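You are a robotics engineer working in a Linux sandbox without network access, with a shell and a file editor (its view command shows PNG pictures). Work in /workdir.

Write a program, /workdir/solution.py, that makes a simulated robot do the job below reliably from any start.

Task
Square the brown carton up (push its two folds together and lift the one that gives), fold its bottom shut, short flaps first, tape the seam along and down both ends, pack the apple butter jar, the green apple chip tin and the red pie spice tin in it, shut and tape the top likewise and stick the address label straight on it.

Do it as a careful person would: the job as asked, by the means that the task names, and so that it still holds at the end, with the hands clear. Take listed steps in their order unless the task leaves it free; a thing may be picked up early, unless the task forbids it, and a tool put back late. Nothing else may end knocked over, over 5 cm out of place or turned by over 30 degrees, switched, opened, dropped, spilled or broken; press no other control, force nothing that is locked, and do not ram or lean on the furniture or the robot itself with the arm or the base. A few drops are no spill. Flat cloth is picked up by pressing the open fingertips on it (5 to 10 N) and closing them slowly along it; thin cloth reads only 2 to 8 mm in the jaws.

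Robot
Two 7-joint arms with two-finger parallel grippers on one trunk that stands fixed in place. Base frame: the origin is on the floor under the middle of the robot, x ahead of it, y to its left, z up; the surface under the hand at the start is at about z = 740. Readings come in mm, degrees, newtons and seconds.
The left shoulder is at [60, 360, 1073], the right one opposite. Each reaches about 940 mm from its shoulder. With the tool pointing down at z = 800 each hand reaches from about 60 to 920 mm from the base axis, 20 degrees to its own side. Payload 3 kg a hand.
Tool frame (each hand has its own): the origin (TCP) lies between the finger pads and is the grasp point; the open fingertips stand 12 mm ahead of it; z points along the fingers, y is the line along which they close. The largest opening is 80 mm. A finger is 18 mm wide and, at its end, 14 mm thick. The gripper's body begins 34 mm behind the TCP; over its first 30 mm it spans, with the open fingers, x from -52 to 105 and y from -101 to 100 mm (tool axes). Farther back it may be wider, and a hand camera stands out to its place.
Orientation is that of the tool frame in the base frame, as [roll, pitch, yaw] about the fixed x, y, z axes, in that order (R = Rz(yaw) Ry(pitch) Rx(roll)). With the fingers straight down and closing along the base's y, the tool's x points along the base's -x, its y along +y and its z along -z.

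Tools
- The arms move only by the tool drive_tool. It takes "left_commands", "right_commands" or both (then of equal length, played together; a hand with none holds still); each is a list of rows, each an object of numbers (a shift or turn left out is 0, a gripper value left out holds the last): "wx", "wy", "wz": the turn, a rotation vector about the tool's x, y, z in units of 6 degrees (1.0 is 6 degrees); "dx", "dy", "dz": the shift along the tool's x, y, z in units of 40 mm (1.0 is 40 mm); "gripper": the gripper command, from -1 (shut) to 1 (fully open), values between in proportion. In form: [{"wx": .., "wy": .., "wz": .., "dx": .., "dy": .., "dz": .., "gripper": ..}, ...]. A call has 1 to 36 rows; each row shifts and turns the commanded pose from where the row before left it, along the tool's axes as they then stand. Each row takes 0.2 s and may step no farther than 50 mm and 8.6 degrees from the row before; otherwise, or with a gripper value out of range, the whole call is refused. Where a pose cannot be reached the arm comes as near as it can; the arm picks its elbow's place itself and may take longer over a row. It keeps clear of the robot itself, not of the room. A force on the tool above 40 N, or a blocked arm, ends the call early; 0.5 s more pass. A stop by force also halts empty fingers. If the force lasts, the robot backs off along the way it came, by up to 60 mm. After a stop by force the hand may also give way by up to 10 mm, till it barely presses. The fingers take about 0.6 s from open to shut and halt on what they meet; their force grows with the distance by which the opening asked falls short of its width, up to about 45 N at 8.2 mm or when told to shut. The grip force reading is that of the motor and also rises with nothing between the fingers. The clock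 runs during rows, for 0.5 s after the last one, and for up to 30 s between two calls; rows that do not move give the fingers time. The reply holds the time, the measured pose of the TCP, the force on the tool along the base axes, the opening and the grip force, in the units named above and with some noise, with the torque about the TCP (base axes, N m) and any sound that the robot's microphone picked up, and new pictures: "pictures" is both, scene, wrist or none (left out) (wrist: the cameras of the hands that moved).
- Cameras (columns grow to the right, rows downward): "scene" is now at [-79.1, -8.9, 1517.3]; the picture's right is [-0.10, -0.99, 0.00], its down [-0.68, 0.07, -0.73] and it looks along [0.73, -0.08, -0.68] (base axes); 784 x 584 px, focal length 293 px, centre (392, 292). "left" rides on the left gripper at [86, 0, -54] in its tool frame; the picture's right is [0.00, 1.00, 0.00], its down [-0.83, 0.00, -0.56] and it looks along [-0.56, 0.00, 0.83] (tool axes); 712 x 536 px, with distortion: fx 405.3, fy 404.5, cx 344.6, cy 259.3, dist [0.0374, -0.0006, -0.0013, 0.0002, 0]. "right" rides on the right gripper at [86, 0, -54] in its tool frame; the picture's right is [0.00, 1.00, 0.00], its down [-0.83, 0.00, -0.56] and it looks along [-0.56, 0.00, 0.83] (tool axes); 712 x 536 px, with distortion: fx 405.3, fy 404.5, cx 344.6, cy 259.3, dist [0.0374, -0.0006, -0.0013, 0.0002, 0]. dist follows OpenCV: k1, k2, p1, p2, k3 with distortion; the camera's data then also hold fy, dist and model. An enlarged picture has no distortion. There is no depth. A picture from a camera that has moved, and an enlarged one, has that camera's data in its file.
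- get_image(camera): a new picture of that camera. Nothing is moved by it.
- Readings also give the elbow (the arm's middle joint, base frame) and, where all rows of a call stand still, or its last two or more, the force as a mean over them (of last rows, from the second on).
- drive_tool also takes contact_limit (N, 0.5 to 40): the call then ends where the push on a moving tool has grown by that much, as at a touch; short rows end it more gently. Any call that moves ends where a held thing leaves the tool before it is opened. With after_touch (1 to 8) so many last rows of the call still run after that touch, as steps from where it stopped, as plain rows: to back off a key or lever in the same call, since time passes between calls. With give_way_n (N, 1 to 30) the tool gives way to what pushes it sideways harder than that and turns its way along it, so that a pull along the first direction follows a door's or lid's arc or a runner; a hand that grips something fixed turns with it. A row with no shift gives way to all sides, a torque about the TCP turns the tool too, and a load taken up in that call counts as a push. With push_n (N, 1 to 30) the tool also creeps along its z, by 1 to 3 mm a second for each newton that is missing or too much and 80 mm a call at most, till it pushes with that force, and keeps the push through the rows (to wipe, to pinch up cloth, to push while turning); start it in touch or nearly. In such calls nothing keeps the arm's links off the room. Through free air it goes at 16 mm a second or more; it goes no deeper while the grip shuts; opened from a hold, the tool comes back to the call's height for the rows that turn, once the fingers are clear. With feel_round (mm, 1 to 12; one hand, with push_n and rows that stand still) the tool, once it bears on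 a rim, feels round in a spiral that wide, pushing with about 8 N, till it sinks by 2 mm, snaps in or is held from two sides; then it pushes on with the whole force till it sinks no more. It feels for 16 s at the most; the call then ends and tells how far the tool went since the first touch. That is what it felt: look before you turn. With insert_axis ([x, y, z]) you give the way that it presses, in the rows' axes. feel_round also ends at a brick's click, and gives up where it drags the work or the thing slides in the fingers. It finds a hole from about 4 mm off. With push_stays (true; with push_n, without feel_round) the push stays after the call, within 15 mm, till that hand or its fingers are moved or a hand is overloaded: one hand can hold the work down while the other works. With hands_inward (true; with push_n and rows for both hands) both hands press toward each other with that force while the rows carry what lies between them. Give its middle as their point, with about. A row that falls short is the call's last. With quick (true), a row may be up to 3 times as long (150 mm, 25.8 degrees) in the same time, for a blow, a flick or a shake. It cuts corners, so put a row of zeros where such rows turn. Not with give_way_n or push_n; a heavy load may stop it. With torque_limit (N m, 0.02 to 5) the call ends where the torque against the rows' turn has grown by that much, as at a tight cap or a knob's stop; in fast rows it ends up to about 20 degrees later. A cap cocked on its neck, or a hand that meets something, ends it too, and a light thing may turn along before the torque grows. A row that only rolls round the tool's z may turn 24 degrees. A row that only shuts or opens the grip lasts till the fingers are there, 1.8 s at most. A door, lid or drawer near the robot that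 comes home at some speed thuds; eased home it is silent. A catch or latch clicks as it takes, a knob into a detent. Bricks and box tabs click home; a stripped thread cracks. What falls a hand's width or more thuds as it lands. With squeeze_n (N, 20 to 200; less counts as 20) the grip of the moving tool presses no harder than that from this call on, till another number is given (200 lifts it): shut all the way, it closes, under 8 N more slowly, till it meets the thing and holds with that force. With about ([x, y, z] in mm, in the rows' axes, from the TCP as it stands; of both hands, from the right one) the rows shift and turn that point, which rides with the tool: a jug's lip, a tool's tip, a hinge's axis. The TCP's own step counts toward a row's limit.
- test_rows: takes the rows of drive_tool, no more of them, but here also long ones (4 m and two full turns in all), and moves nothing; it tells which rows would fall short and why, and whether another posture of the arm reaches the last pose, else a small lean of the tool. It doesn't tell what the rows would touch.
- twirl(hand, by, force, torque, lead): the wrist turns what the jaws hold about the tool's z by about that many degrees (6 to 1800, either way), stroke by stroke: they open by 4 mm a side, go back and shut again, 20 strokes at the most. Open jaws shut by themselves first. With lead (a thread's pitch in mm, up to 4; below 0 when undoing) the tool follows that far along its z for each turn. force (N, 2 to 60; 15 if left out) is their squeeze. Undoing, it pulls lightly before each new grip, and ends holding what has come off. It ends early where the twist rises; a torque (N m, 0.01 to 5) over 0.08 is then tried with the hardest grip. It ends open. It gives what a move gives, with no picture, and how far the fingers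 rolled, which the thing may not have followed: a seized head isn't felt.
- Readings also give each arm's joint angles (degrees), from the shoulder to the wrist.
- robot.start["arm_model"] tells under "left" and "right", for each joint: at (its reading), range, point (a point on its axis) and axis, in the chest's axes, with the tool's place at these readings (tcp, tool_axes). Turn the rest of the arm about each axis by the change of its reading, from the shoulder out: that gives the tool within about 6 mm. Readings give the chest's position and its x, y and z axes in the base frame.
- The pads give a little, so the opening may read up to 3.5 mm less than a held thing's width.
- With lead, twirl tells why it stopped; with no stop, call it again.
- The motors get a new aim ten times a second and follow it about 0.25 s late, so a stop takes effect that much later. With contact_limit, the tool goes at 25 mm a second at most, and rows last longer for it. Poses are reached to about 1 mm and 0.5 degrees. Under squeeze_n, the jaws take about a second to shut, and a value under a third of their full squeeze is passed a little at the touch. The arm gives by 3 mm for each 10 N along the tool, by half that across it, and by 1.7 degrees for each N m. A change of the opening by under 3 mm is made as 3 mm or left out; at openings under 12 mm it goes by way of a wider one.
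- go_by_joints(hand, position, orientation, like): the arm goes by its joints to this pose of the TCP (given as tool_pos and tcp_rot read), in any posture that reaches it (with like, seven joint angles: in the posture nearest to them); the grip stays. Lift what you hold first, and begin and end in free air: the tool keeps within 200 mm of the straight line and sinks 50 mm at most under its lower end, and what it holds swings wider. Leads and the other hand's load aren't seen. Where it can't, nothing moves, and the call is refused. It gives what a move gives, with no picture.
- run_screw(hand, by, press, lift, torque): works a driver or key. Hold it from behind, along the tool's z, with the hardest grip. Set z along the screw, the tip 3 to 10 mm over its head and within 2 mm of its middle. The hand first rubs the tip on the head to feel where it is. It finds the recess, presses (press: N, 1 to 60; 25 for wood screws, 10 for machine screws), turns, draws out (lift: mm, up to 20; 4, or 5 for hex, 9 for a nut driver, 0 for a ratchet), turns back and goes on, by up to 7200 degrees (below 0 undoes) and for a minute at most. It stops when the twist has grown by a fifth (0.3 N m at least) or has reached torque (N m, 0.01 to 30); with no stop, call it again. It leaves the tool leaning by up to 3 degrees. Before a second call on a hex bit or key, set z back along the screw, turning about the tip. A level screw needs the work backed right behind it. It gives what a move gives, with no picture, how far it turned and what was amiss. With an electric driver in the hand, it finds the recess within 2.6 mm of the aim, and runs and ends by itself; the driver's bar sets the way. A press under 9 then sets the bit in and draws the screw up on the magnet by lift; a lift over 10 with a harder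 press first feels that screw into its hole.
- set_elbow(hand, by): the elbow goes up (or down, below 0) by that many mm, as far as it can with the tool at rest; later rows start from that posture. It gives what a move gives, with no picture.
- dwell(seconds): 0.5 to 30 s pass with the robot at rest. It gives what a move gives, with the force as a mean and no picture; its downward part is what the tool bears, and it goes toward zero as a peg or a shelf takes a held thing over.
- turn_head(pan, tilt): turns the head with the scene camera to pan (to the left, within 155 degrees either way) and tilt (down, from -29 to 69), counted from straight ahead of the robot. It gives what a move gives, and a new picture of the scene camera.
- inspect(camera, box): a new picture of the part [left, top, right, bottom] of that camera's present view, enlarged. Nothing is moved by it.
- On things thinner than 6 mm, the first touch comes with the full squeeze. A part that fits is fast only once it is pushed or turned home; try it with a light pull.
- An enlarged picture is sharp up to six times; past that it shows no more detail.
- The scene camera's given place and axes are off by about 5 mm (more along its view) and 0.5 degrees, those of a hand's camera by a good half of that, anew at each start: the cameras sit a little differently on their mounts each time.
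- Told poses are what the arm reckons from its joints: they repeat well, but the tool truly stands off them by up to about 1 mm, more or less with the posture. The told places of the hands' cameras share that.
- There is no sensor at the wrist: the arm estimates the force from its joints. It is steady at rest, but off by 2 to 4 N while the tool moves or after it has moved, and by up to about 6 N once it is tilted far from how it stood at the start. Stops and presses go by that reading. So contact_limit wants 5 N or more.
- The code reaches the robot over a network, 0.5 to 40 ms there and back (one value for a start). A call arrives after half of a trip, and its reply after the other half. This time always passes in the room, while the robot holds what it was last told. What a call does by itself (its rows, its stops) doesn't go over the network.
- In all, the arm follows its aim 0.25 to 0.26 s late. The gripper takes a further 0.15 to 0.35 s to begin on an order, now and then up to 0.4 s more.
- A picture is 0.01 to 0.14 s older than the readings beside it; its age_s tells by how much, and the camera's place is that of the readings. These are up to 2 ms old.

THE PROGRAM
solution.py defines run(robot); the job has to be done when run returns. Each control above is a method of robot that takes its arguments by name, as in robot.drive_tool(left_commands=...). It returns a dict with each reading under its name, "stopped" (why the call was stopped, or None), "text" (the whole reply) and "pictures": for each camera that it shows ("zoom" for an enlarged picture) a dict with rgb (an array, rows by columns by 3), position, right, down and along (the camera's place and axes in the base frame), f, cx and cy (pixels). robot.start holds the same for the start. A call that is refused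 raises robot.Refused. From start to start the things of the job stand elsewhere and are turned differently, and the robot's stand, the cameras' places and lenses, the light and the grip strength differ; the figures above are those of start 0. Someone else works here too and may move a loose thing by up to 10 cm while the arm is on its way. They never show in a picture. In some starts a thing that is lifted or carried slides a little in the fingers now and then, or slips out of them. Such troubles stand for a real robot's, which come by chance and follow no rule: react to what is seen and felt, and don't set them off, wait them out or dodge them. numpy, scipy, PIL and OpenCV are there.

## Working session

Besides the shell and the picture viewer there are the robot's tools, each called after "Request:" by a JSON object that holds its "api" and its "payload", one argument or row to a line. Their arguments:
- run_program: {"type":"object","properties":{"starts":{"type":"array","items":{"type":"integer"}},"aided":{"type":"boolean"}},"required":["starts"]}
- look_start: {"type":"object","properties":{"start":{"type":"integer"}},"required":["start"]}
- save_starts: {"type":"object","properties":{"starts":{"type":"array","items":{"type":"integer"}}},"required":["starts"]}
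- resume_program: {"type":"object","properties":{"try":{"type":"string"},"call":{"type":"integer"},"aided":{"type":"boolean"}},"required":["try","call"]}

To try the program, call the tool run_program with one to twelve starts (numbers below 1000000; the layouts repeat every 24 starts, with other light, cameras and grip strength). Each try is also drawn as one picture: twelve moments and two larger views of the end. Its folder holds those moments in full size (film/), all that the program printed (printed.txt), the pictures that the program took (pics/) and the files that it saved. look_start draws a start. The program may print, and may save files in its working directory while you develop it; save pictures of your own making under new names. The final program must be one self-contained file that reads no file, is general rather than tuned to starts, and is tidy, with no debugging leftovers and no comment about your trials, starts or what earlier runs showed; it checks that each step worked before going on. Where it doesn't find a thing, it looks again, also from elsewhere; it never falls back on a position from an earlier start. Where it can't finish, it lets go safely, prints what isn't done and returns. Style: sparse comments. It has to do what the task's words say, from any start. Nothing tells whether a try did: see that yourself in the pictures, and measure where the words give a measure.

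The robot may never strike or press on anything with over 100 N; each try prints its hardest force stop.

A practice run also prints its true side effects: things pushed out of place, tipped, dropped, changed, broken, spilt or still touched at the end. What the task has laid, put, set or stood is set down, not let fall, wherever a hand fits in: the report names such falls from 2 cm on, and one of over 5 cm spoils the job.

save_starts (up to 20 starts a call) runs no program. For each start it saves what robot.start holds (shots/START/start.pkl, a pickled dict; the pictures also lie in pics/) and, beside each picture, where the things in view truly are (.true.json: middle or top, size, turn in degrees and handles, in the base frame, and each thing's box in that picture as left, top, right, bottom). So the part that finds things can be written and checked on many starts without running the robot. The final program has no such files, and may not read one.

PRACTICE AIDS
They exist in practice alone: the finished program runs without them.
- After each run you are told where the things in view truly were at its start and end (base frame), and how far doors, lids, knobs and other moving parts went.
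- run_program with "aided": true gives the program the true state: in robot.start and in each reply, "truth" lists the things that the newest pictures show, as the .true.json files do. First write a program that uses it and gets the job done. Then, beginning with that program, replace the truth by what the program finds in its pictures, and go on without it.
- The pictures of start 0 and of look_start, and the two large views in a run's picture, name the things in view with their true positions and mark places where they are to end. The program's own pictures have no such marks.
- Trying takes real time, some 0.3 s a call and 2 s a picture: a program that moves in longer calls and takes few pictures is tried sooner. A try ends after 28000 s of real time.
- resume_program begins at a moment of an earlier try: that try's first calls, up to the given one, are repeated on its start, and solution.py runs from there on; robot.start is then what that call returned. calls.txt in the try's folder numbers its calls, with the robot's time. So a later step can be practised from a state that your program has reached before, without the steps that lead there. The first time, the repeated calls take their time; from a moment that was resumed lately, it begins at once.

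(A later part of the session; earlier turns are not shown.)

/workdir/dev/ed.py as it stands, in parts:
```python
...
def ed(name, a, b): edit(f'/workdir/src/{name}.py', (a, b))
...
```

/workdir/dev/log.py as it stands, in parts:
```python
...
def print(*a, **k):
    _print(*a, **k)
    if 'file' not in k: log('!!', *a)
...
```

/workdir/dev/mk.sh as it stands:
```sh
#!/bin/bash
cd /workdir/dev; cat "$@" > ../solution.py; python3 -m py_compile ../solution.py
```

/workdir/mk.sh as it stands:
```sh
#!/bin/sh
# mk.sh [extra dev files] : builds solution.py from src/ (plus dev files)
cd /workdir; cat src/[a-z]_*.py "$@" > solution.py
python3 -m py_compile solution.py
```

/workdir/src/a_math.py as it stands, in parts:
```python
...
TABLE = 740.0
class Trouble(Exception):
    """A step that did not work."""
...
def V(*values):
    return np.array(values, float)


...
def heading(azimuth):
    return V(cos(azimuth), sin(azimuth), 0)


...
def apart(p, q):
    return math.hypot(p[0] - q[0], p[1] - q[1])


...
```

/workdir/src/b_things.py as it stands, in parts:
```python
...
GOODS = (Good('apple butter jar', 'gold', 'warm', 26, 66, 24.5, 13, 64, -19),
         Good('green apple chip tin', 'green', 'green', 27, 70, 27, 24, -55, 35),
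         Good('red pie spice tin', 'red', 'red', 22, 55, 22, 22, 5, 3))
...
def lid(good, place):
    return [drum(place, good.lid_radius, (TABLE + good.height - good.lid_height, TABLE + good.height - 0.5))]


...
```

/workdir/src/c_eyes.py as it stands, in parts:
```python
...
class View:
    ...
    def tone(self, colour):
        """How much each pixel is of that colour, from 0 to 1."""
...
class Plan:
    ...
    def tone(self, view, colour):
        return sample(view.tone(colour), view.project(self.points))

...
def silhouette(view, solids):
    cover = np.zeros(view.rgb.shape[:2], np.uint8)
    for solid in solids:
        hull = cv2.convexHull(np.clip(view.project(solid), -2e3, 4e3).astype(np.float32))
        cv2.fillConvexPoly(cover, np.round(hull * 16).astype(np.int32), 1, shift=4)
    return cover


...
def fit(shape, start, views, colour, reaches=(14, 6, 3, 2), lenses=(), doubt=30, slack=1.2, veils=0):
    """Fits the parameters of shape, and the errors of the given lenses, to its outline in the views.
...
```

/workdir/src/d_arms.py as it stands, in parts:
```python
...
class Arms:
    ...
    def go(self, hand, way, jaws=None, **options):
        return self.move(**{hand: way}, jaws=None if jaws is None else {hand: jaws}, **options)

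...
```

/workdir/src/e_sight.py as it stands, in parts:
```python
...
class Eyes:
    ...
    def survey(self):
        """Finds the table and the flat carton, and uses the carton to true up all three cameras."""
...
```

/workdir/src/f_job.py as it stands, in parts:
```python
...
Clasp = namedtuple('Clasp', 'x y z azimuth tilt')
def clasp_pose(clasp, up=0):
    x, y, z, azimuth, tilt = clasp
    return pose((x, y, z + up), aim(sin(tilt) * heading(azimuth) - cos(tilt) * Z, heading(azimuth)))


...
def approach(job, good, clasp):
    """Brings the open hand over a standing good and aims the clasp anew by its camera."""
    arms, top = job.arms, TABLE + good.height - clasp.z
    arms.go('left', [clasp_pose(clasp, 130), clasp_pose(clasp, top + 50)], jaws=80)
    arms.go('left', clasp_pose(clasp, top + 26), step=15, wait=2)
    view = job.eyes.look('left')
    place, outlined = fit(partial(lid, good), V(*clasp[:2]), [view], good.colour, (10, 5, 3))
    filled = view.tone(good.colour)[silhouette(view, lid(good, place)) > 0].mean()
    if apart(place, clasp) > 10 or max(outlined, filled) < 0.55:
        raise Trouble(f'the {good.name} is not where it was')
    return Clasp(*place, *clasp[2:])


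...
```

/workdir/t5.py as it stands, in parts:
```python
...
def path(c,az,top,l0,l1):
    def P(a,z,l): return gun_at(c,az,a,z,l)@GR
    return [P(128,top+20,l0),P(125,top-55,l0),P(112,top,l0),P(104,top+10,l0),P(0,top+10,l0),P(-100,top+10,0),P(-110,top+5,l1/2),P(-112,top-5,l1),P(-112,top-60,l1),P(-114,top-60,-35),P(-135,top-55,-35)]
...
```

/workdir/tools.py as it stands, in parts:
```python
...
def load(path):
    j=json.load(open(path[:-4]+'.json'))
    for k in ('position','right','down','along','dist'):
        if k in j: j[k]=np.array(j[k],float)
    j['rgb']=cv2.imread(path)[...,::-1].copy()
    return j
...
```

View /workdir/v/a.png

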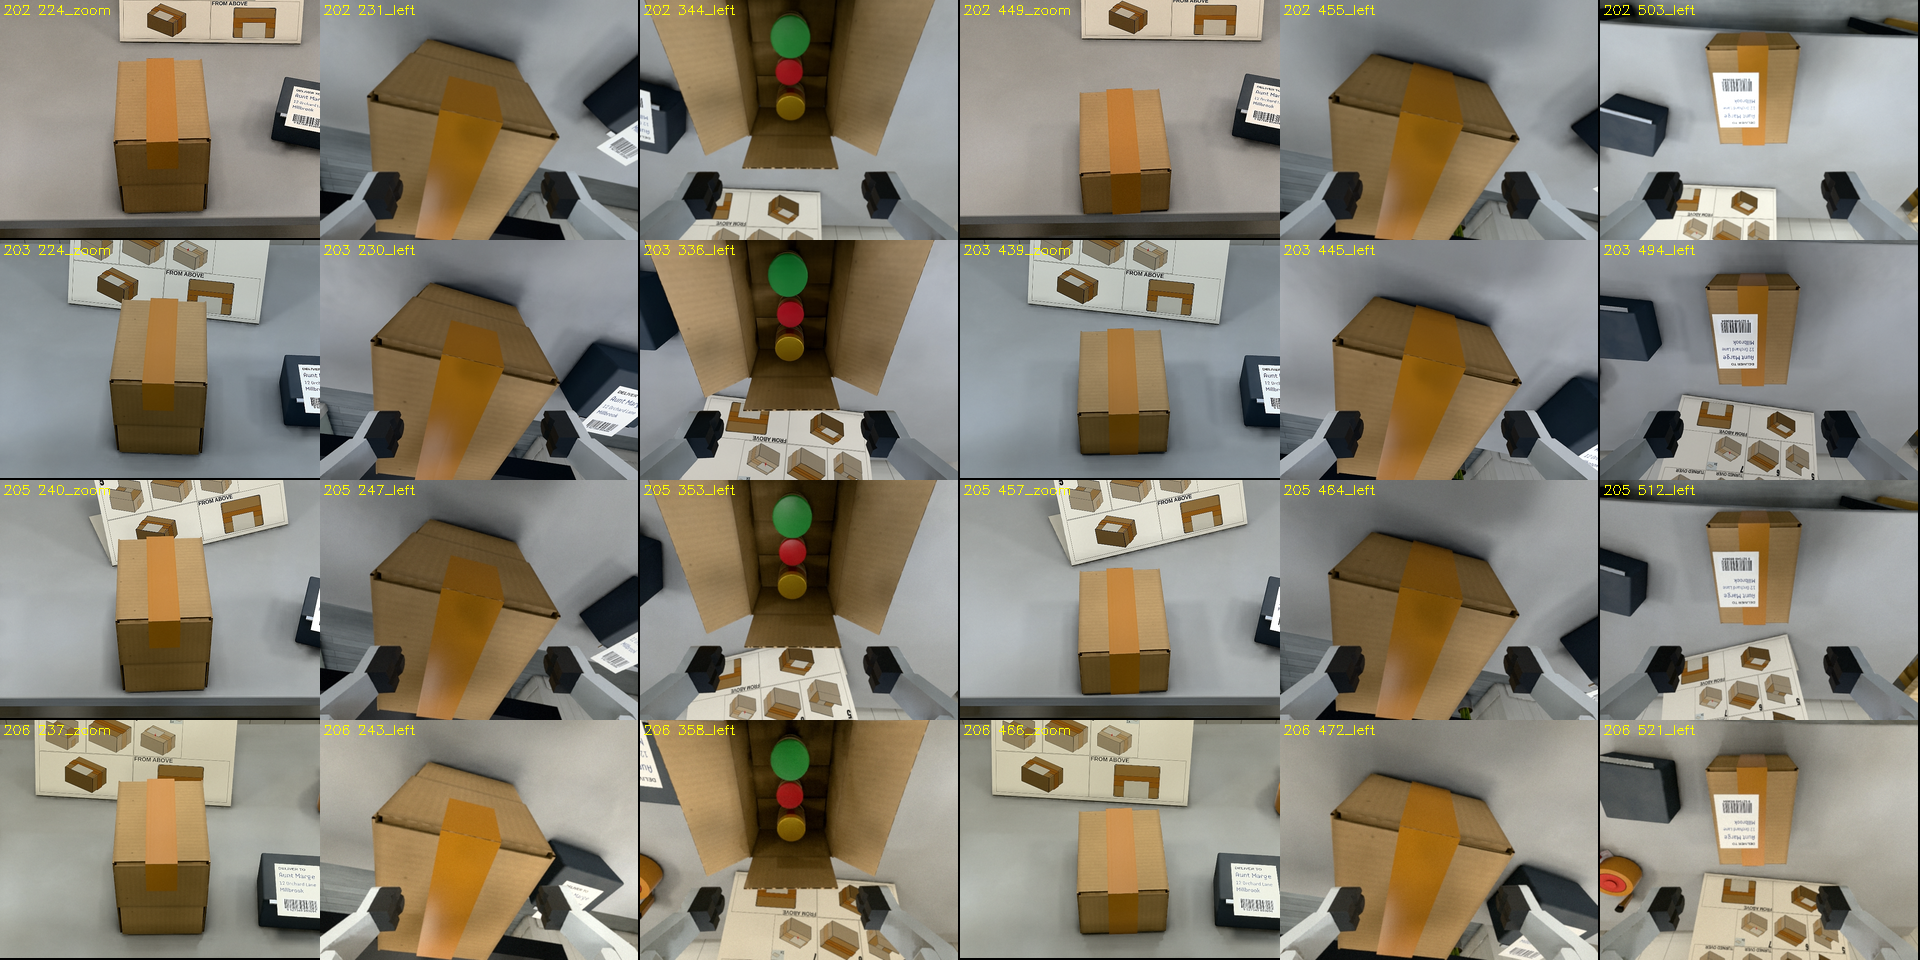

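```bash
cd /workdir/dev; python3 - <<'E'
from ed import *
ed('f_job', """    place, outlined = fit(partial(lid, good), V(*clasp[:2]), [view], good.colour, (10, 5, 3))
    filled = view.tone(good.colour)[silhouette(view, lid(good, place)) > 0].mean()
    if apart(place, clasp) > 10 or max(outlined, filled) < 0.55:
        raise Trouble(f'the {good.name} is not where it was')
    return Clasp(*place, *clasp[2:])
""", """    place, outlined = fit(partial(lid, good), V(*clasp[:2]), [view], good.colour, (18, 10, 5, 3))
    filled = view.tone(good.colour)[silhouette(view, lid(good, place)) > 0].mean()
    if apart(place, clasp) > 20 or max(outlined, filled) < 0.55:
        raise Trouble(f'the {good.name} is not where it was')
    clasp = Clasp(*place, *clasp[2:])
    arms.go('left', clasp_pose(clasp, top + 26), step=10)
    return clasp
""")
E
cd ..; grep -n -A14 "^def approach" src/f_job.py; cat dev/ed.py; cat lib.py
```

```text
150:def approach(job, good, clasp):
151-    """Brings the open hand over a standing good and aims the clasp anew by its camera."""
152-    arms, top = job.arms, TABLE + good.height - clasp.z
153-    arms.go('left', [clasp_pose(clasp, 130), clasp_pose(clasp, top + 50)], jaws=80)
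154-    arms.go('left', clasp_pose(clasp, top + 26), step=15, wait=2)
155-    view = job.eyes.look('left')
156-    place, outlined = fit(partial(lid, good), V(*clasp[:2]), [view], good.colour, (18, 10, 5, 3))
157-    filled = view.tone(good.colour)[silhouette(view, lid(good, place)) > 0].mean()
158-    if apart(place, clasp) > 20 or max(outlined, filled) < 0.55:
159-        raise Trouble(f'the {good.name} is not where it was')
160-    clasp = Clasp(*place, *clasp[2:])
161-    arms.go('left', clasp_pose(clasp, top + 26), step=10)
162-    return clasp
163-
164-
def edit(f, *pairs):
    s=open(f).read()
    for a,b in pairs:
        assert s.count(a)==1, (f,a,s.count(a))
        s=s.replace(a,b)
    open(f,'w').write(s)
def between(f,a,b,new):
    s=open(f).read(); i=s.index(a); j=s.index(b,i) if b else len(s)
    open(f,'w').write(s[:i]+new+s[j:])

def ed(name, a, b): edit(f'/workdir/src/{name}.py', (a, b))
def btw(name, a, b, new): between(f'/workdir/src/{name}.py', a, b, new)
import glob, json, os, sys, time, pickle
for f in sorted(glob.glob('/workdir/src/[a-y]_*.py')): exec(compile(open(f).read(), f, 'exec'))
import tools
np.set_printoptions(precision=1, suppress=True, linewidth=200)
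def draw(view, solids, img=None, col=(0,255,255)):
    img = np.clip(view.rgb,0,255).astype(np.uint8) if img is None else img
    for s in solids:
        h = cv2.convexHull(view.project(s).astype(np.float32))
        cv2.polylines(img, [np.round(h*16).astype(np.int32)], True, col, 1, cv2.LINE_AA, 4)
    return img
def show(view, colour, solids, reach=4, k=2, tone=False):
    t=view.tone(colour); o=Outline(view,t,solids,reach); uv=o.points(np.vstack(solids))
    img=(np.dstack([t]*3)*200 if tone else np.clip(view.rgb,0,255)).astype(np.uint8)
    img=cv2.resize(img,None,fx=k,fy=k,interpolation=cv2.INTER_LINEAR)
    for a,b,keep in zip(uv,o.edge,o.keep):
        if keep:
            cv2.circle(img,tuple(((a+.5)*k).astype(int)),1,(0,255,255),-1); cv2.circle(img,tuple(((b+.5)*k).astype(int)),1,(255,0,0),-1)
    lo=np.maximum(uv.min(0)-25,0).astype(int)*k; hi=(uv.max(0)+25).astype(int)*k
    return img[lo[1]:hi[1],lo[0]:hi[0]]
def sheet(ims,cols,w,name='v/a.png'):
    ims=[cv2.resize(a,(w,int(a.shape[0]*w/a.shape[1])),interpolation=cv2.INTER_AREA) for a in ims]
    rows=[]
    for i in range(0,len(ims),cols):
        r=ims[i:i+cols]; h=max(a.shape[0] for a in r); row=np.zeros((h,w*cols,3),np.uint8)
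        for j,a in enumerate(r): row[:a.shape[0],j*w:(j+1)*w]=a
        rows.append(row)
    tools.save('/workdir/'+name,np.vstack(rows))
def true_things(i):
    T={}
    for f in glob.glob(f'/workdir/shots/{i%24}/pics/*.true.json'):
        for t in json.load(open(f))['things']: T[t['name']]=t
    return T
def true_flat(i):
    T=true_things(i)
    if 'brown carton' in T: c=T['brown carton']; return V(*(V(*c['centre'])+70*heading(c['yaw']))[:2],c['yaw'])
    c=T['brown carton inside']; y=c['yaw']; p=V(*c.get('centre',c.get('top')))+45*heading(y+90)+70*heading(y); return V(p[0],p[1],y)
def pics(d,kind): return [tools.load(f) for f in sorted(glob.glob(f'/workdir/{d}/pics/*_{kind}.png')) if not os.path.basename(f).startswith('000')]
def state(run, stage='look'): return json.load(open(glob.glob(f'/workdir/runs/{run}/state_{stage}.json')[0]))
def view_of(run, name):
    cam = name.split('_')[1]; cam = 'scene' if cam == 'zoom' else cam
    L = Lens(6, .6); g, e = state(run)['lenses'][cam]; L.grey, L.error = V(*g), V(*e)
    return View(tools.load(f'/workdir/runs/{run}/pics/{name}.png'), L)
import re
def shots(run):
    """[(log line index, picture name)] for every picture the program took, and the log lines"""
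    L = open(f'/workdir/runs/{run}/log.txt').read().split('\n')
    idx = [i for i, l in enumerate(L) if re.match(r'\d+ \[[\d.]+\] (get_i|inspe|turn_)', l)]
    names = sorted((os.path.basename(f)[:-4] for f in glob.glob(f'/workdir/runs/{run}/pics/*.png') if not os.path.basename(f).startswith('000')), key=lambda s: int(s.split('_')[0]))
    assert len(idx) == len(names), (len(idx), len(names))
    return list(zip(idx, names)), L
def nums(s): return V(*map(float, re.findall(r'-?\d+\.?\d*', s)))
class FakeJob(Job):
    def __init__(self, box, bottom_up): self.box, self.bottom_up = V(*box), bottom_up
```

```bash
cd /workdir; cat > t40.py <<'E'
from t28 import *
from multiprocessing import Pool
def one(run):
    L,vs,table,place=survey(run)
    fit(flat_carton, place, vs[1:], 'card', (28, 14, 6, 3, 3, 3), list(L.values()), slack=3)
    out=[]
    for f in sorted(glob.glob(f'runs/{run}/pics/*_left.json')):
        j=json.load(open(f))
        r,d,a=(V(*j[k]) for k in ('right','down','along'))
        x=-0.83*d-0.56*a; z=-0.56*d+0.83*a
        tcp=V(*j['position'])-86*x+54*z
        for g in GOODS:
            if abs(tcp[2]-(TABLE+g.height+26))<1.8 and z[2]<-0.6:
                v=View(tools.load(f[:-4]+'png'),L['left'])
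                def go(s,reaches):
                    p,o=fit(partial(lid,g),s,[v],g.colour,reaches); return p,o,v.tone(g.colour)[silhouette(v,lid(g,p))>0].mean()
                p,o,fl=go(tcp[:2],(10,5,3)); q,o2,fl2=go(tcp[:2],(18,10,5,3))
                far=[apart(go(q+16*heading(a)[:2],(18,10,5,3))[0],q) for a in (0,90,180,270)] if max(o2,fl2)>.55 else [0]
                out.append((run,os.path.basename(f)[:3],g.colour,apart(p,tcp),o,fl,apart(q,tcp),o2,fl2,apart(p,q),max(far)))
    return out
runs=[os.path.basename(d) for r in ('097','098','103','108') for d in sorted(glob.glob(f'runs/{r}_start*')) if os.path.isdir(d)]
with Pool(2) as P: R=sum(P.map(one,runs),[])
print(len(R))
for r in R:
    if r[9]>1 or r[10]>1.5 or r[6]>7.5 or max(r[7],r[8])<0.8: print(r[0][-3:],r[1],r[2],*['%.2f'%x for x in r[3:]])
print(np.percentile([r[6] for r in R if max(r[7],r[8])>.55],(50,90,97,99)))
E
python3 t40.py
```

```text
312
172 526 red 0.00 0.00 0.00 0.00 0.00 0.00 0.00 0.00
174 062 gold 0.00 0.00 0.00 0.00 0.00 0.00 0.00 0.00
177 061 gold 0.00 0.00 0.00 0.00 0.00 0.00 0.00 0.00
180 063 gold 0.00 0.00 0.00 18.40 0.03 0.00 18.40 0.00
185 463 red 0.00 0.00 0.00 0.00 0.00 0.00 0.00 0.00
186 544 red 0.00 0.00 0.00 0.00 0.00 0.00 0.00 0.00
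191 470 red 0.00 0.00 0.00 0.00 0.00 0.00 0.00 0.00
192 028 green 0.00 0.00 0.00 0.00 0.00 0.00 0.00 0.00
194 061 gold 15.41 0.04 0.09 28.50 0.02 0.23 13.60 0.00
195 481 red 0.00 0.00 0.00 0.00 0.00 0.00 0.00 0.00
196 028 green 0.00 0.00 0.02 0.00 0.00 0.02 0.00 0.00
200 047 red 0.00 0.00 0.00 0.00 0.00 0.00 0.00 0.00
201 061 green 0.00 0.00 0.00 0.00 0.00 0.00 0.00 0.00
201 485 red 0.00 0.00 0.00 0.00 0.00 0.00 0.00 0.00
202 325 red 0.00 0.00 0.00 0.00 0.00 0.00 0.00 0.00
204 299 gold 12.75 1.00 0.95 12.74 1.00 0.95 0.00 0.00
204 309 gold 11.92 1.00 0.95 11.91 1.00 0.95 0.00 0.00
204 318 gold 11.02 1.00 0.95 11.01 1.00 0.95 0.00 0.00
204 327 gold 10.01 1.00 0.95 10.01 1.00 0.95 0.00 0.00
204 337 gold 11.61 1.00 0.95 11.60 1.00 0.95 0.00 0.00
204 346 gold 12.12 1.00 0.94 12.12 1.00 0.94 0.00 0.00
204 355 gold 10.48 1.00 0.95 10.48 1.00 0.95 0.00 0.00
204 365 gold 10.92 1.00 0.95 10.92 1.00 0.95 0.00 0.00
205 043 red 17.77 0.06 0.02 23.84 0.08 0.03 6.21 0.00
205 480 red 0.00 0.00 0.00 0.00 0.00 0.00 0.00 0.00
206 299 gold 0.00 0.00 0.00 63.87 0.23 0.11 63.87 0.00
206 489 red 0.00 0.00 0.00 0.00 0.00 0.00 0.00 0.00
208 500 red 0.00 0.00 0.00 0.00 0.00 0.00 0.00 0.00
212 314 green 15.41 0.07 0.00 14.52 0.08 0.00 0.89 0.00
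[ 2.4  4.7  6.9 11.6]
```

```bash
cd /workdir; ./mk.sh; cat src/a_math.py src/g_square.py src/h_close.py
```

```text
"""Squares up a flat carton, tapes its bottom, packs it, tapes its top and labels it.

Lengths are in mm, angles in degrees, forces in N, all in the robot's base frame.
"""
import contextlib
import itertools
import math
import re
from collections import Counter, namedtuple
from functools import partial

import cv2
import numpy as np
from scipy.spatial import ConvexHull
from scipy.spatial.transform import Rotation

X, Y, Z = np.eye(3)
HANDS = ('left', 'right')
TABLE = 740.0


class Trouble(Exception):
    """A step that did not work."""


class OutOfReach(Trouble):
    """A move that the arm could not make."""


# ---------------------------------------------------------------- geometry

def V(*values):
    return np.array(values, float)


def sin(degrees):
    return math.sin(math.radians(degrees))


def cos(degrees):
    return math.cos(math.radians(degrees))


def wrap(degrees, period=360):
    return (degrees + period / 2) % period - period / 2


def unit(v):
    return v / np.linalg.norm(v, axis=-1, keepdims=True)


def heading(azimuth):
    return V(cos(azimuth), sin(azimuth), 0)


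def azimuth_of(v):
    return math.degrees(math.atan2(v[1], v[0]))


def level(p, z=TABLE):
    return V(p[0], p[1], z)


def apart(p, q):
    return math.hypot(p[0] - q[0], p[1] - q[1])


def rot(axis, degrees):
    return Rotation.from_rotvec(unit(axis) * math.radians(degrees)).as_matrix()


def pose(p=(0, 0, 0), R=np.eye(3)):
    T = np.eye(4)
    T[:3, :3], T[:3, 3] = R, p
    return T


def inverse(T):
    return pose(-T[:3, :3].T @ T[:3, 3], T[:3, :3].T)


def carry(T, points):
    return np.asarray(points, float) @ T[:3, :3].T + T[:3, 3]


def shifted(T, d):
    return pose(T[:3, 3] + d, T[:3, :3])


def turned(T, point, axis, degrees):
    R = rot(axis, degrees)
    return pose(point + R @ (T[:3, 3] - point), R @ T[:3, :3])


def aim(z, x):
    """Tool axes with the fingers along z and the camera's side as near to x as can be."""
    z = unit(z)
    x = unit(x - (x @ z) * z)
    return np.column_stack([x, np.cross(z, x), z])


def down(azimuth):
    return aim(-Z, heading(azimuth))


def gap(A, B):
    turn = Rotation.from_matrix(A[:3, :3].T @ B[:3, :3]).magnitude()
    return np.linalg.norm(A[:3, 3] - B[:3, 3]), math.degrees(turn)


def between(A, B, t):
    w = Rotation.from_matrix(A[:3, :3].T @ B[:3, :3]).as_rotvec()
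    return pose(A[:3, 3] + t * (B[:3, 3] - A[:3, 3]), A[:3, :3] @ Rotation.from_rotvec(w * t).as_matrix())


def standing(place, z=TABLE):
    """The frame of a thing at place = (x, y, azimuth)."""
    return pose(level(place, z), rot(Z, place[2]))


def block(xs, ys, zs):
    return np.array([(x, y, z) for x in xs for y in ys for z in zs], float)


def drum(centre, radius, zs):
    return np.array([level(centre, z) + radius * heading(a) for z in zs for a in range(0, 360, 12)])


def clear_of(solids, points):
    """How far the points keep from the hull of the solids, at least."""
    faces = ConvexHull(np.vstack(solids)).equations
    return (points @ faces[:, :3].T + faces[:, 3]).max(1).min()


# ---------------------------------------------------------------- squaring the carton up

def slide_carton(job):
    """Draws the flat carton, with two fingertips on it, to where both hands get at its folds."""
    def fingers(place, turn):
        return pose(level(place, TABLE + 25), down(180 + turn))

    arms = job.arms
    for _ in range(6):
        job.locate_flat_carton()
        goal = job.site.flat
        turn = np.clip(wrap(goal[2] - job.box[2]), -110, 110)
        if apart(job.box, goal) < 12 and abs(turn) < 5:
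            return
        T = fingers(job.box, -turn / 2)
        hand = 'left' if leeway('left', T, shifted(T, 120 * Z)) > 10 else 'right'
        if leeway(hand, fingers(goal, turn / 2)) < 10:
            goal = V(goal[0], 0)
        arms.go(hand, [shifted(T, 120 * Z), shifted(T, 12 * Z)], jaws=80)
        arms.go(hand, shifted(T, -3 * Z), step=4)
        arms.go(hand, [], wait=4, push_n=12)
        arms.sync(hand)
        T = arms.aimed[hand]
        way = [T] * 3 + [pose(V(T[0, 3], goal[1], T[2, 3]), T[:3, :3]), pose(level(goal, T[2, 3]), down(180 + turn / 2))]
        arms.go(hand, way, step=12, turn=4, push_n=12)
        arms.sync(hand)
        arms.go(hand, shifted(arms.aimed[hand], 120 * Z), wait=2)
        arms.sync(hand)
        job.box = V(*goal[:2], job.box[2] + turn)
    raise Trouble('the flat carton does not follow the fingers')


class Folds:
    """Hand poses at the lying carton: u runs along the wall on the table, from its middle to the right."""
    LEFT_TIP, OPENING = V(-9, 0, TIP), 36
    # Each leg: the corner's angle, the fingers' preload, the left end's rise and the left hand's lean.
    LEGS = np.array([(30, 4, 0, 0), (40, 2, 0, 0), (48, 1, 0, 0), (54, 1, 2, 14), (62, 1, 4, 27), (72, 0, 7, 38),
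                     (80, 0, 7, 40), (88, 0, 7, 40)])

    def __init__(self, arms, place, corner):
        self.arms, self.corner, self.right = arms, corner, heading(place[2])
        self.ahead = np.cross(Z, self.right)
        self.origin = level(place) - 70 * cos(corner) * self.right
        self.ends = V(-240, 97) + 140 * cos(corner) + 2 * sin(corner)  # where the folds would be if it were flat

    def left_at(self, u, z, lean=0):
        R = aim(rot(self.ahead, -lean) @ -Z, -self.right)
        return pose(self.origin + u * self.right + z * Z - R @ self.LEFT_TIP, R)

    def right_tip(self, finger):
        return V(0, finger * self.OPENING / 2, TIP)

    def right_at(self, u, z, lean=20, finger=-1):
        R = aim(rot(self.ahead, lean) @ -Z, -self.ahead)
        return pose(self.origin + u * self.right + z * Z - R @ self.right_tip(finger), R)

    def hands(self, legs, up=0):
        left, right = self.ends
        return ([self.left_at(left + 140 * (1 - cos(corner)) - 4 * sin(corner) + 200 * (1 - cos(rise)) + preload,
                              1.5 + 200 * sin(rise) + up, lean) for corner, preload, rise, lean in legs],
                [self.right_at(right - preload, 140 * sin(corner) + 1 + up) for corner, preload, _, _ in legs])

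    def where(self, hand, tip):
        p = carry(self.arms.pose(hand), tip) - self.origin
        return p @ self.right, p[2]

    def tips(self):
        return V(self.where('left', self.LEFT_TIP)[0], self.where('right', self.right_tip(-1))[0])

    def squeeze(self):
        return (self.arms.force('right') - self.arms.force('left')) @ self.right / 2


def break_open(job, height):
    """Pushes the flat carton's folds together, the right one at that height, and lifts that one."""
    arms = job.arms
    folds = Folds(arms, job.box, 2)

    def beside(inward, up=0):
        return folds.left_at(inward - 114, 1.5 + up), folds.right_at(254 - inward, height + up)

    arms.move(folds.left_at(-114, 130), folds.right_at(254, 130), jaws={'left': 45, 'right': folds.OPENING})
    arms.move(folds.left_at(-114, 35), folds.right_at(254, 40), step=30)
    if arms.move(*beside(0, 3.5), step=8, wait=2, contact_limit=12):
        raise Trouble('a finger struck the flat carton')
    idle, inward = folds.squeeze(), 12
    while True:
        arms.move(*beside(inward), step=3, wait=2)
        if folds.squeeze() - idle > 29:
            break
        inward += min(8, (32 - folds.squeeze() + idle) * 0.42)
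        if inward > 42:
            arms.move(*beside(0), step=5)
            raise Trouble('the folds do not push back')
    folds.ends = folds.tips()
    give = (np.ptp(folds.ends) - 368) / 2 + inward
    arms.move(*folds.hands([(6, give, 0, 0), (10, give, 0, 0), (14, give * 0.8, 0, 0), (20, give * 0.45, 0, 0)]), step=5, wait=1)
    if np.ptp(folds.ends) - np.ptp(folds.tips()) < 4.2:
        arms.move(*[[near, far] for near, far in zip(beside(14), beside(0))], step=5)
        raise Trouble('the fold does not give')
    return folds


def take_folds(job, corner):
    """Sets the hands to a carton that is already partly open."""
    arms = job.arms
    folds = Folds(arms, job.box, corner)
    lean = np.interp(corner, folds.LEGS[:, 0], folds.LEGS[:, 3])
    clear = [(corner, -14, 0, lean)]
    arms.move(*folds.hands(clear, 130), jaws={'left': 45, 'right': folds.OPENING})
    arms.move(*folds.hands(clear, 35), step=30)
    if arms.move(*folds.hands(clear, 3.5), step=8, wait=2, contact_limit=12):
        raise Trouble('a finger struck the carton')
    arms.move(*folds.hands([(corner, 2, 0, lean)]), step=4)
    return folds


def raise_walls(arms, folds):
    """Brings the folds together until the walls stand; the right hand then keeps the carton from springing back."""
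    legs = [(corner, preload, min(rise, (corner - folds.corner) / 3), lean)
            for corner, preload, rise, lean in folds.LEGS if corner > folds.corner]
    arms.move(*folds.hands(legs), step=7, turn=4)
    T = arms.aimed['right']
    arms.go('right', [T] * 4 + [shifted(T, -15 * folds.right)], step=4, push_n=17, push_stays=True)
    T = arms.aimed['left']
    arms.go('left', [shifted(T, -15 * folds.right), shifted(T, 20 * Z - 45 * folds.right)], step=8)
    arms.go('left', [shifted(T, 130 * Z - 110 * folds.right), HOME['left']])


def overbend(job, folds, seconds):
    """Leans the walls well past upright and holds them there, since card springs back."""
    arms, tip = job.arms, folds.right_tip(1)
    arms.go('right', shifted(arms.aimed['right'], -25 * folds.right), step=5, push_n=14)
    foot = folds.where('right', tip)[0] - 140 * cos(104)

    def on_corner(corner, dz, lean=4):
        return folds.right_at(foot + 140 * cos(corner), 140 * sin(corner) + dz, lean, 1)

    arms.go('right', [on_corner(110, 5, 14), on_corner(117, 4, 8), on_corner(125, 4), on_corner(133, 4)], step=7)
    arms.go('right', [], wait=8, push_n=9, push_stays=True)
    arms.call('dwell', seconds=seconds)
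    u, z = folds.where('right', tip)
    foot, dz = u - 140 * cos(135), z - 140 * sin(135)
    arms.go('right', [on_corner(corner, dz - 2) for corner in (128, 120, 112, 105, 97, 90)] + [on_corner(90, dz + 12)], step=7)
    arms.go('right', [on_corner(90, dz + 90), HOME['right']], wait=2)
    arms.sync()
    job.box = V(*(folds.origin + (foot - 100) * folds.right)[:2], job.box[2])


def locate_lying(job):
    (corner,), _ = job.locate_box('lying', lambda p: lying_carton(p[:3], p[3]), [(90,), (65,), (40,), (12,)], (20,))
    return corner


def square_up(job):
    corner = locate_lying(job) if job.squeezed else 0
    if corner < 7:
        slide_carton(job)
        job.squeezed = True
    if corner < 82:
        folds = break_open(job, next(job.fold_heights)) if corner < 7 else take_folds(job, corner)
        raise_walls(job.arms, folds)
        overbend(job, folds, 28)
        corner = locate_lying(job)
    if abs(corner - 90) > 8:
        raise Trouble(f'the carton stands at {corner:.0f} degrees, not square')


def hang_by_flap(job, hinge, way):
    """Pinches a level flap whose hinge lies along `way` from the hand, lifts the carton and lets it hang."""
    arms = job.arms
    R = aim(cos(20) * way - sin(20) * Z, np.cross(Z, way))
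    T = pose(hinge - 47 * R[:, 2], R)
    arms.swing('left', shifted(T, 130 * Z - 110 * R[:, 2]), wrist_over('left', T)[1])
    arms.go('left', [shifted(T, 50 * Z - 80 * R[:, 2]), shifted(T, -55 * R[:, 2])], jaws=78)
    arms.go('left', T, step=15)
    if not 1 < arms.grip('left', 0, wait=3) < 7:
        raise Trouble('the fingers missed the flap')
    return T


def stand_bottom_up(job):
    arms, work = job.arms, job.site.work
    corner = locate_lying(job)
    right = heading(job.box[2])
    ahead = np.cross(Z, right)
    T = hang_by_flap(job, level(job.box, TABLE + 145) + 70 * cos(corner) * right - LONG_HINGE * ahead, ahead)
    hanging = pose(level(job.box, TABLE + 290), down(90))
    U = pose(level(work, TABLE + 223) + HALF_WIDTH * heading(work[2] + 90), down(work[2] + 180))
    arms.go('left', [shifted(T, 50 * Z), between(shifted(T, 130 * Z), hanging, 0.5), hanging, shifted(U, 45 * Z)], step=25, turn=6)
    arms.go('left', U, step=8, wait=2)
    arms.grip('left', 30)
    arms.go('left', shifted(U, 60 * Z), step=15)
    job.box = work.copy()
    locate_standing(job, OPEN)


# ---------------------------------------------------------------- folding the flaps

def locate_standing(job, *guesses, close=False):
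    """Finds the standing carton and the angles of its upper flaps, which are like one of the guesses."""
    def shape(p):
        return standing_carton(p[:3], p[3:7], p[7], job.bottom_up)

    above = job.rim() - TABLE + 290 if close else 0
    found, views = job.locate_box('standing', shape, [(*flaps, 90) for flaps in guesses], (6, 6, 6, 6, 4), above)
    job.flaps = V(*(flap_angle(job, views, flap, found[4]) if -25 < angle < 78 else angle for flap, angle in enumerate(found[:4])))
    if job.flaps[[LEFT, RIGHT]].max() > 20:
        job.flaps[[NEAR, FAR]] = SPRUNG[[NEAR, FAR]]
    return views


def flap_angle(job, views, flap, corner):
    """A folded flap is no part of the outline, so it is found by the sharp lines of its three edges."""
    slopes = [np.dstack(np.gradient(np.log(view.rgb[..., 0] + 20))[::-1]) for view in views]
    edges = (((1, 5), (3, 7)), ((0, 1), (2, 3)), ((4, 5), (6, 7)))

    def sharpness(slope, a, b):
        normal = unit(b - a)[::-1] * V(1, -1)
        lines = a + np.linspace(0.15, 0.85, 20)[:, None] * (b - a) + V(-1, 0, 1)[:, None, None] * normal
        steep = abs(sample(slope, lines) @ normal)
        return (steep / (steep + 0.05)).mean(1).max()

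    def match(angle):
        slab = standing_carton(job.box, OPEN + angle, corner, job.bottom_up)[3 * flap + 1]
        return sum(max(sharpness(slope, *view.project(slab[list(ends)])) for ends in faces)
                   for view, slope in zip(views, slopes) for faces in edges)

    return max(range(-40 if flap in (LEFT, RIGHT) else -10, 91, 2), key=match)


def touching(R, point, normal):
    """The pose with axes R whose fingertips touch, at point, a face with that outward normal."""
    return pose(point - R @ V(9 * np.clip(-5 * R[:, 0] @ normal, -1, 1), 0, TIP), R)


def preload(angle):
    return np.interp(angle, (0, 30), (3, 1))


def fold_short(hand, job, start):
    """Shut fingertips follow a short flap's edge past level: the left hand the near one, the right the far one."""
    arms, sign = job.arms, 1 if hand == 'left' else -1
    inward, side = sign * heading(job.box[2]), sign * heading(job.box[2] + 90)
    hinge = job.on_box(-sign * HALF_LENGTH, sign * 27, job.rim() - 4)
    most = 108 if job.bottom_up else 104

    def edge(angle, dz):
        lean = 0 if hand == 'left' else np.interp(angle, (20, 65), (20, 0))
        R = aim(-cos(lean) * Z - sin(lean) * side, side)
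        tip = hinge + (70 * sin(angle) - 4) * inward + (70 * cos(angle) + 1.75 * sin(angle) + dz) * Z + 9 * side
        return pose(tip - R @ V(9, 0, TIP), R)

    start = start if start > 8 else 0
    arms.go(hand, [edge(start, 70), edge(start, 14)], jaws=0, step=30)
    arms.go(hand, edge(start, -preload(start)), step=7, wait=1)
    arms.go(hand, [edge(a, -preload(a)) for a in np.linspace(start + 5, start + 30, 6)], step=6)
    arms.go(hand, [edge(a, -1) for a in np.linspace(start + 40, most, 8)], step=10, wait=3)
    arms.go(hand, [edge(a, 2) for a in np.linspace(most, 50, 5)] + [edge(50, 15)], step=14)
    arms.go(hand, [edge(50, 110), HOME[hand]])


def long_edge(job, hand, angle, dz):
    """Shut fingertips on the edge of the long flap on that hand's side."""
    inward = heading(job.box[2] + (-90 if hand == 'left' else 90))
    tilt = np.interp(angle, (0, 55), (10 if hand == 'left' else 28, 42))
    R = aim(sin(tilt) * inward - cos(tilt) * Z, -inward)
    along, outer = sin(angle) * inward + cos(angle) * Z, sin(angle) * Z - cos(angle) * inward
    edge = level(job.box, job.rim()) - HALF_WIDTH * inward + 70 * along + (1.75 + 9 * max(0, sin(angle + tilt - 90))) * outer
    return pose(edge + dz * Z - TIP * R[:, 2], R)


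def long_arc(job, hand, first, last, steps):
    return [long_edge(job, hand, a, -preload(a)) for a in np.linspace(first, last, steps)]


def leave_long(job, hand):
    arms = job.arms
    arms.go(hand, [long_edge(job, hand, a, 3) for a in np.linspace(90, 35, 5)] + [long_edge(job, hand, 35, 40)], step=14)
    arms.go(hand, [long_edge(job, hand, 20, 100), HOME[hand]])


def fold_right_long(job, start):
    """The left hand keeps both short flaps down until the long one is over them."""
    arms, left, start = job.arms, heading(job.box[2] + 90), start - 3.5

    def hold(dz):
        return pose(job.on_box(0, 38, job.rim() - 4 + TIP + dz), down(job.box[2] + 90))

    over = long_edge(job, 'right', start, 20)
    arms.move([hold(150), hold(55)], [shifted(over, 70 * Z - 60 * left), over], jaws={'left': 80, 'right': 0}, step=30)
    arms.go('left', hold(1), step=8, wait=1)
    arms.go('right', long_arc(job, 'right', start, start, 1), step=7, wait=2)
    arms.go('right', long_arc(job, 'right', start + 5, 40, 9), step=7)
    arms.go('left', [hold(30), shifted(hold(90), 4 * left), shifted(hold(170), 60 * left), HOME['left']], step=30)
    arms.go('right', long_arc(job, 'right', 48, 91, 6), step=9, wait=3)
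    leave_long(job, 'right')


def fold_left_long(job, start):
    arms, start = job.arms, start - 1
    arms.go('left', [long_edge(job, 'left', start, 80), long_edge(job, 'left', start, 14)], jaws=0, step=30)
    arms.go('left', long_arc(job, 'left', start, start, 1), step=7, wait=1)
    arms.go('left', long_arc(job, 'left', start + 5, 30, 7) + long_arc(job, 'left', 40, 91, 6), step=9, wait=3)
    leave_long(job, 'left')


def fold_flaps(job):
    """The short flaps first. Each one springs back to about its rest angle until tape holds it."""
    order = ((NEAR, partial(fold_short, 'left'), 57), (FAR, partial(fold_short, 'right'), 57),
             (RIGHT, fold_right_long, 41), (LEFT, fold_left_long, 41))
    locate_standing(job, job.flaps, close=True)
    for k, (flap, fold, rest) in enumerate(order):
        if any(job.flaps[later] > angle - 16 for later, _, angle in order[k:]):
            continue
        before = job.flaps.copy()
        fold(job, before[flap])
        job.flaps[flap] = rest
        locate_standing(job, job.flaps, before, close=True)
        if job.flaps[flap] <= rest - 16:
            raise Trouble('a flap has not stayed folded')
```

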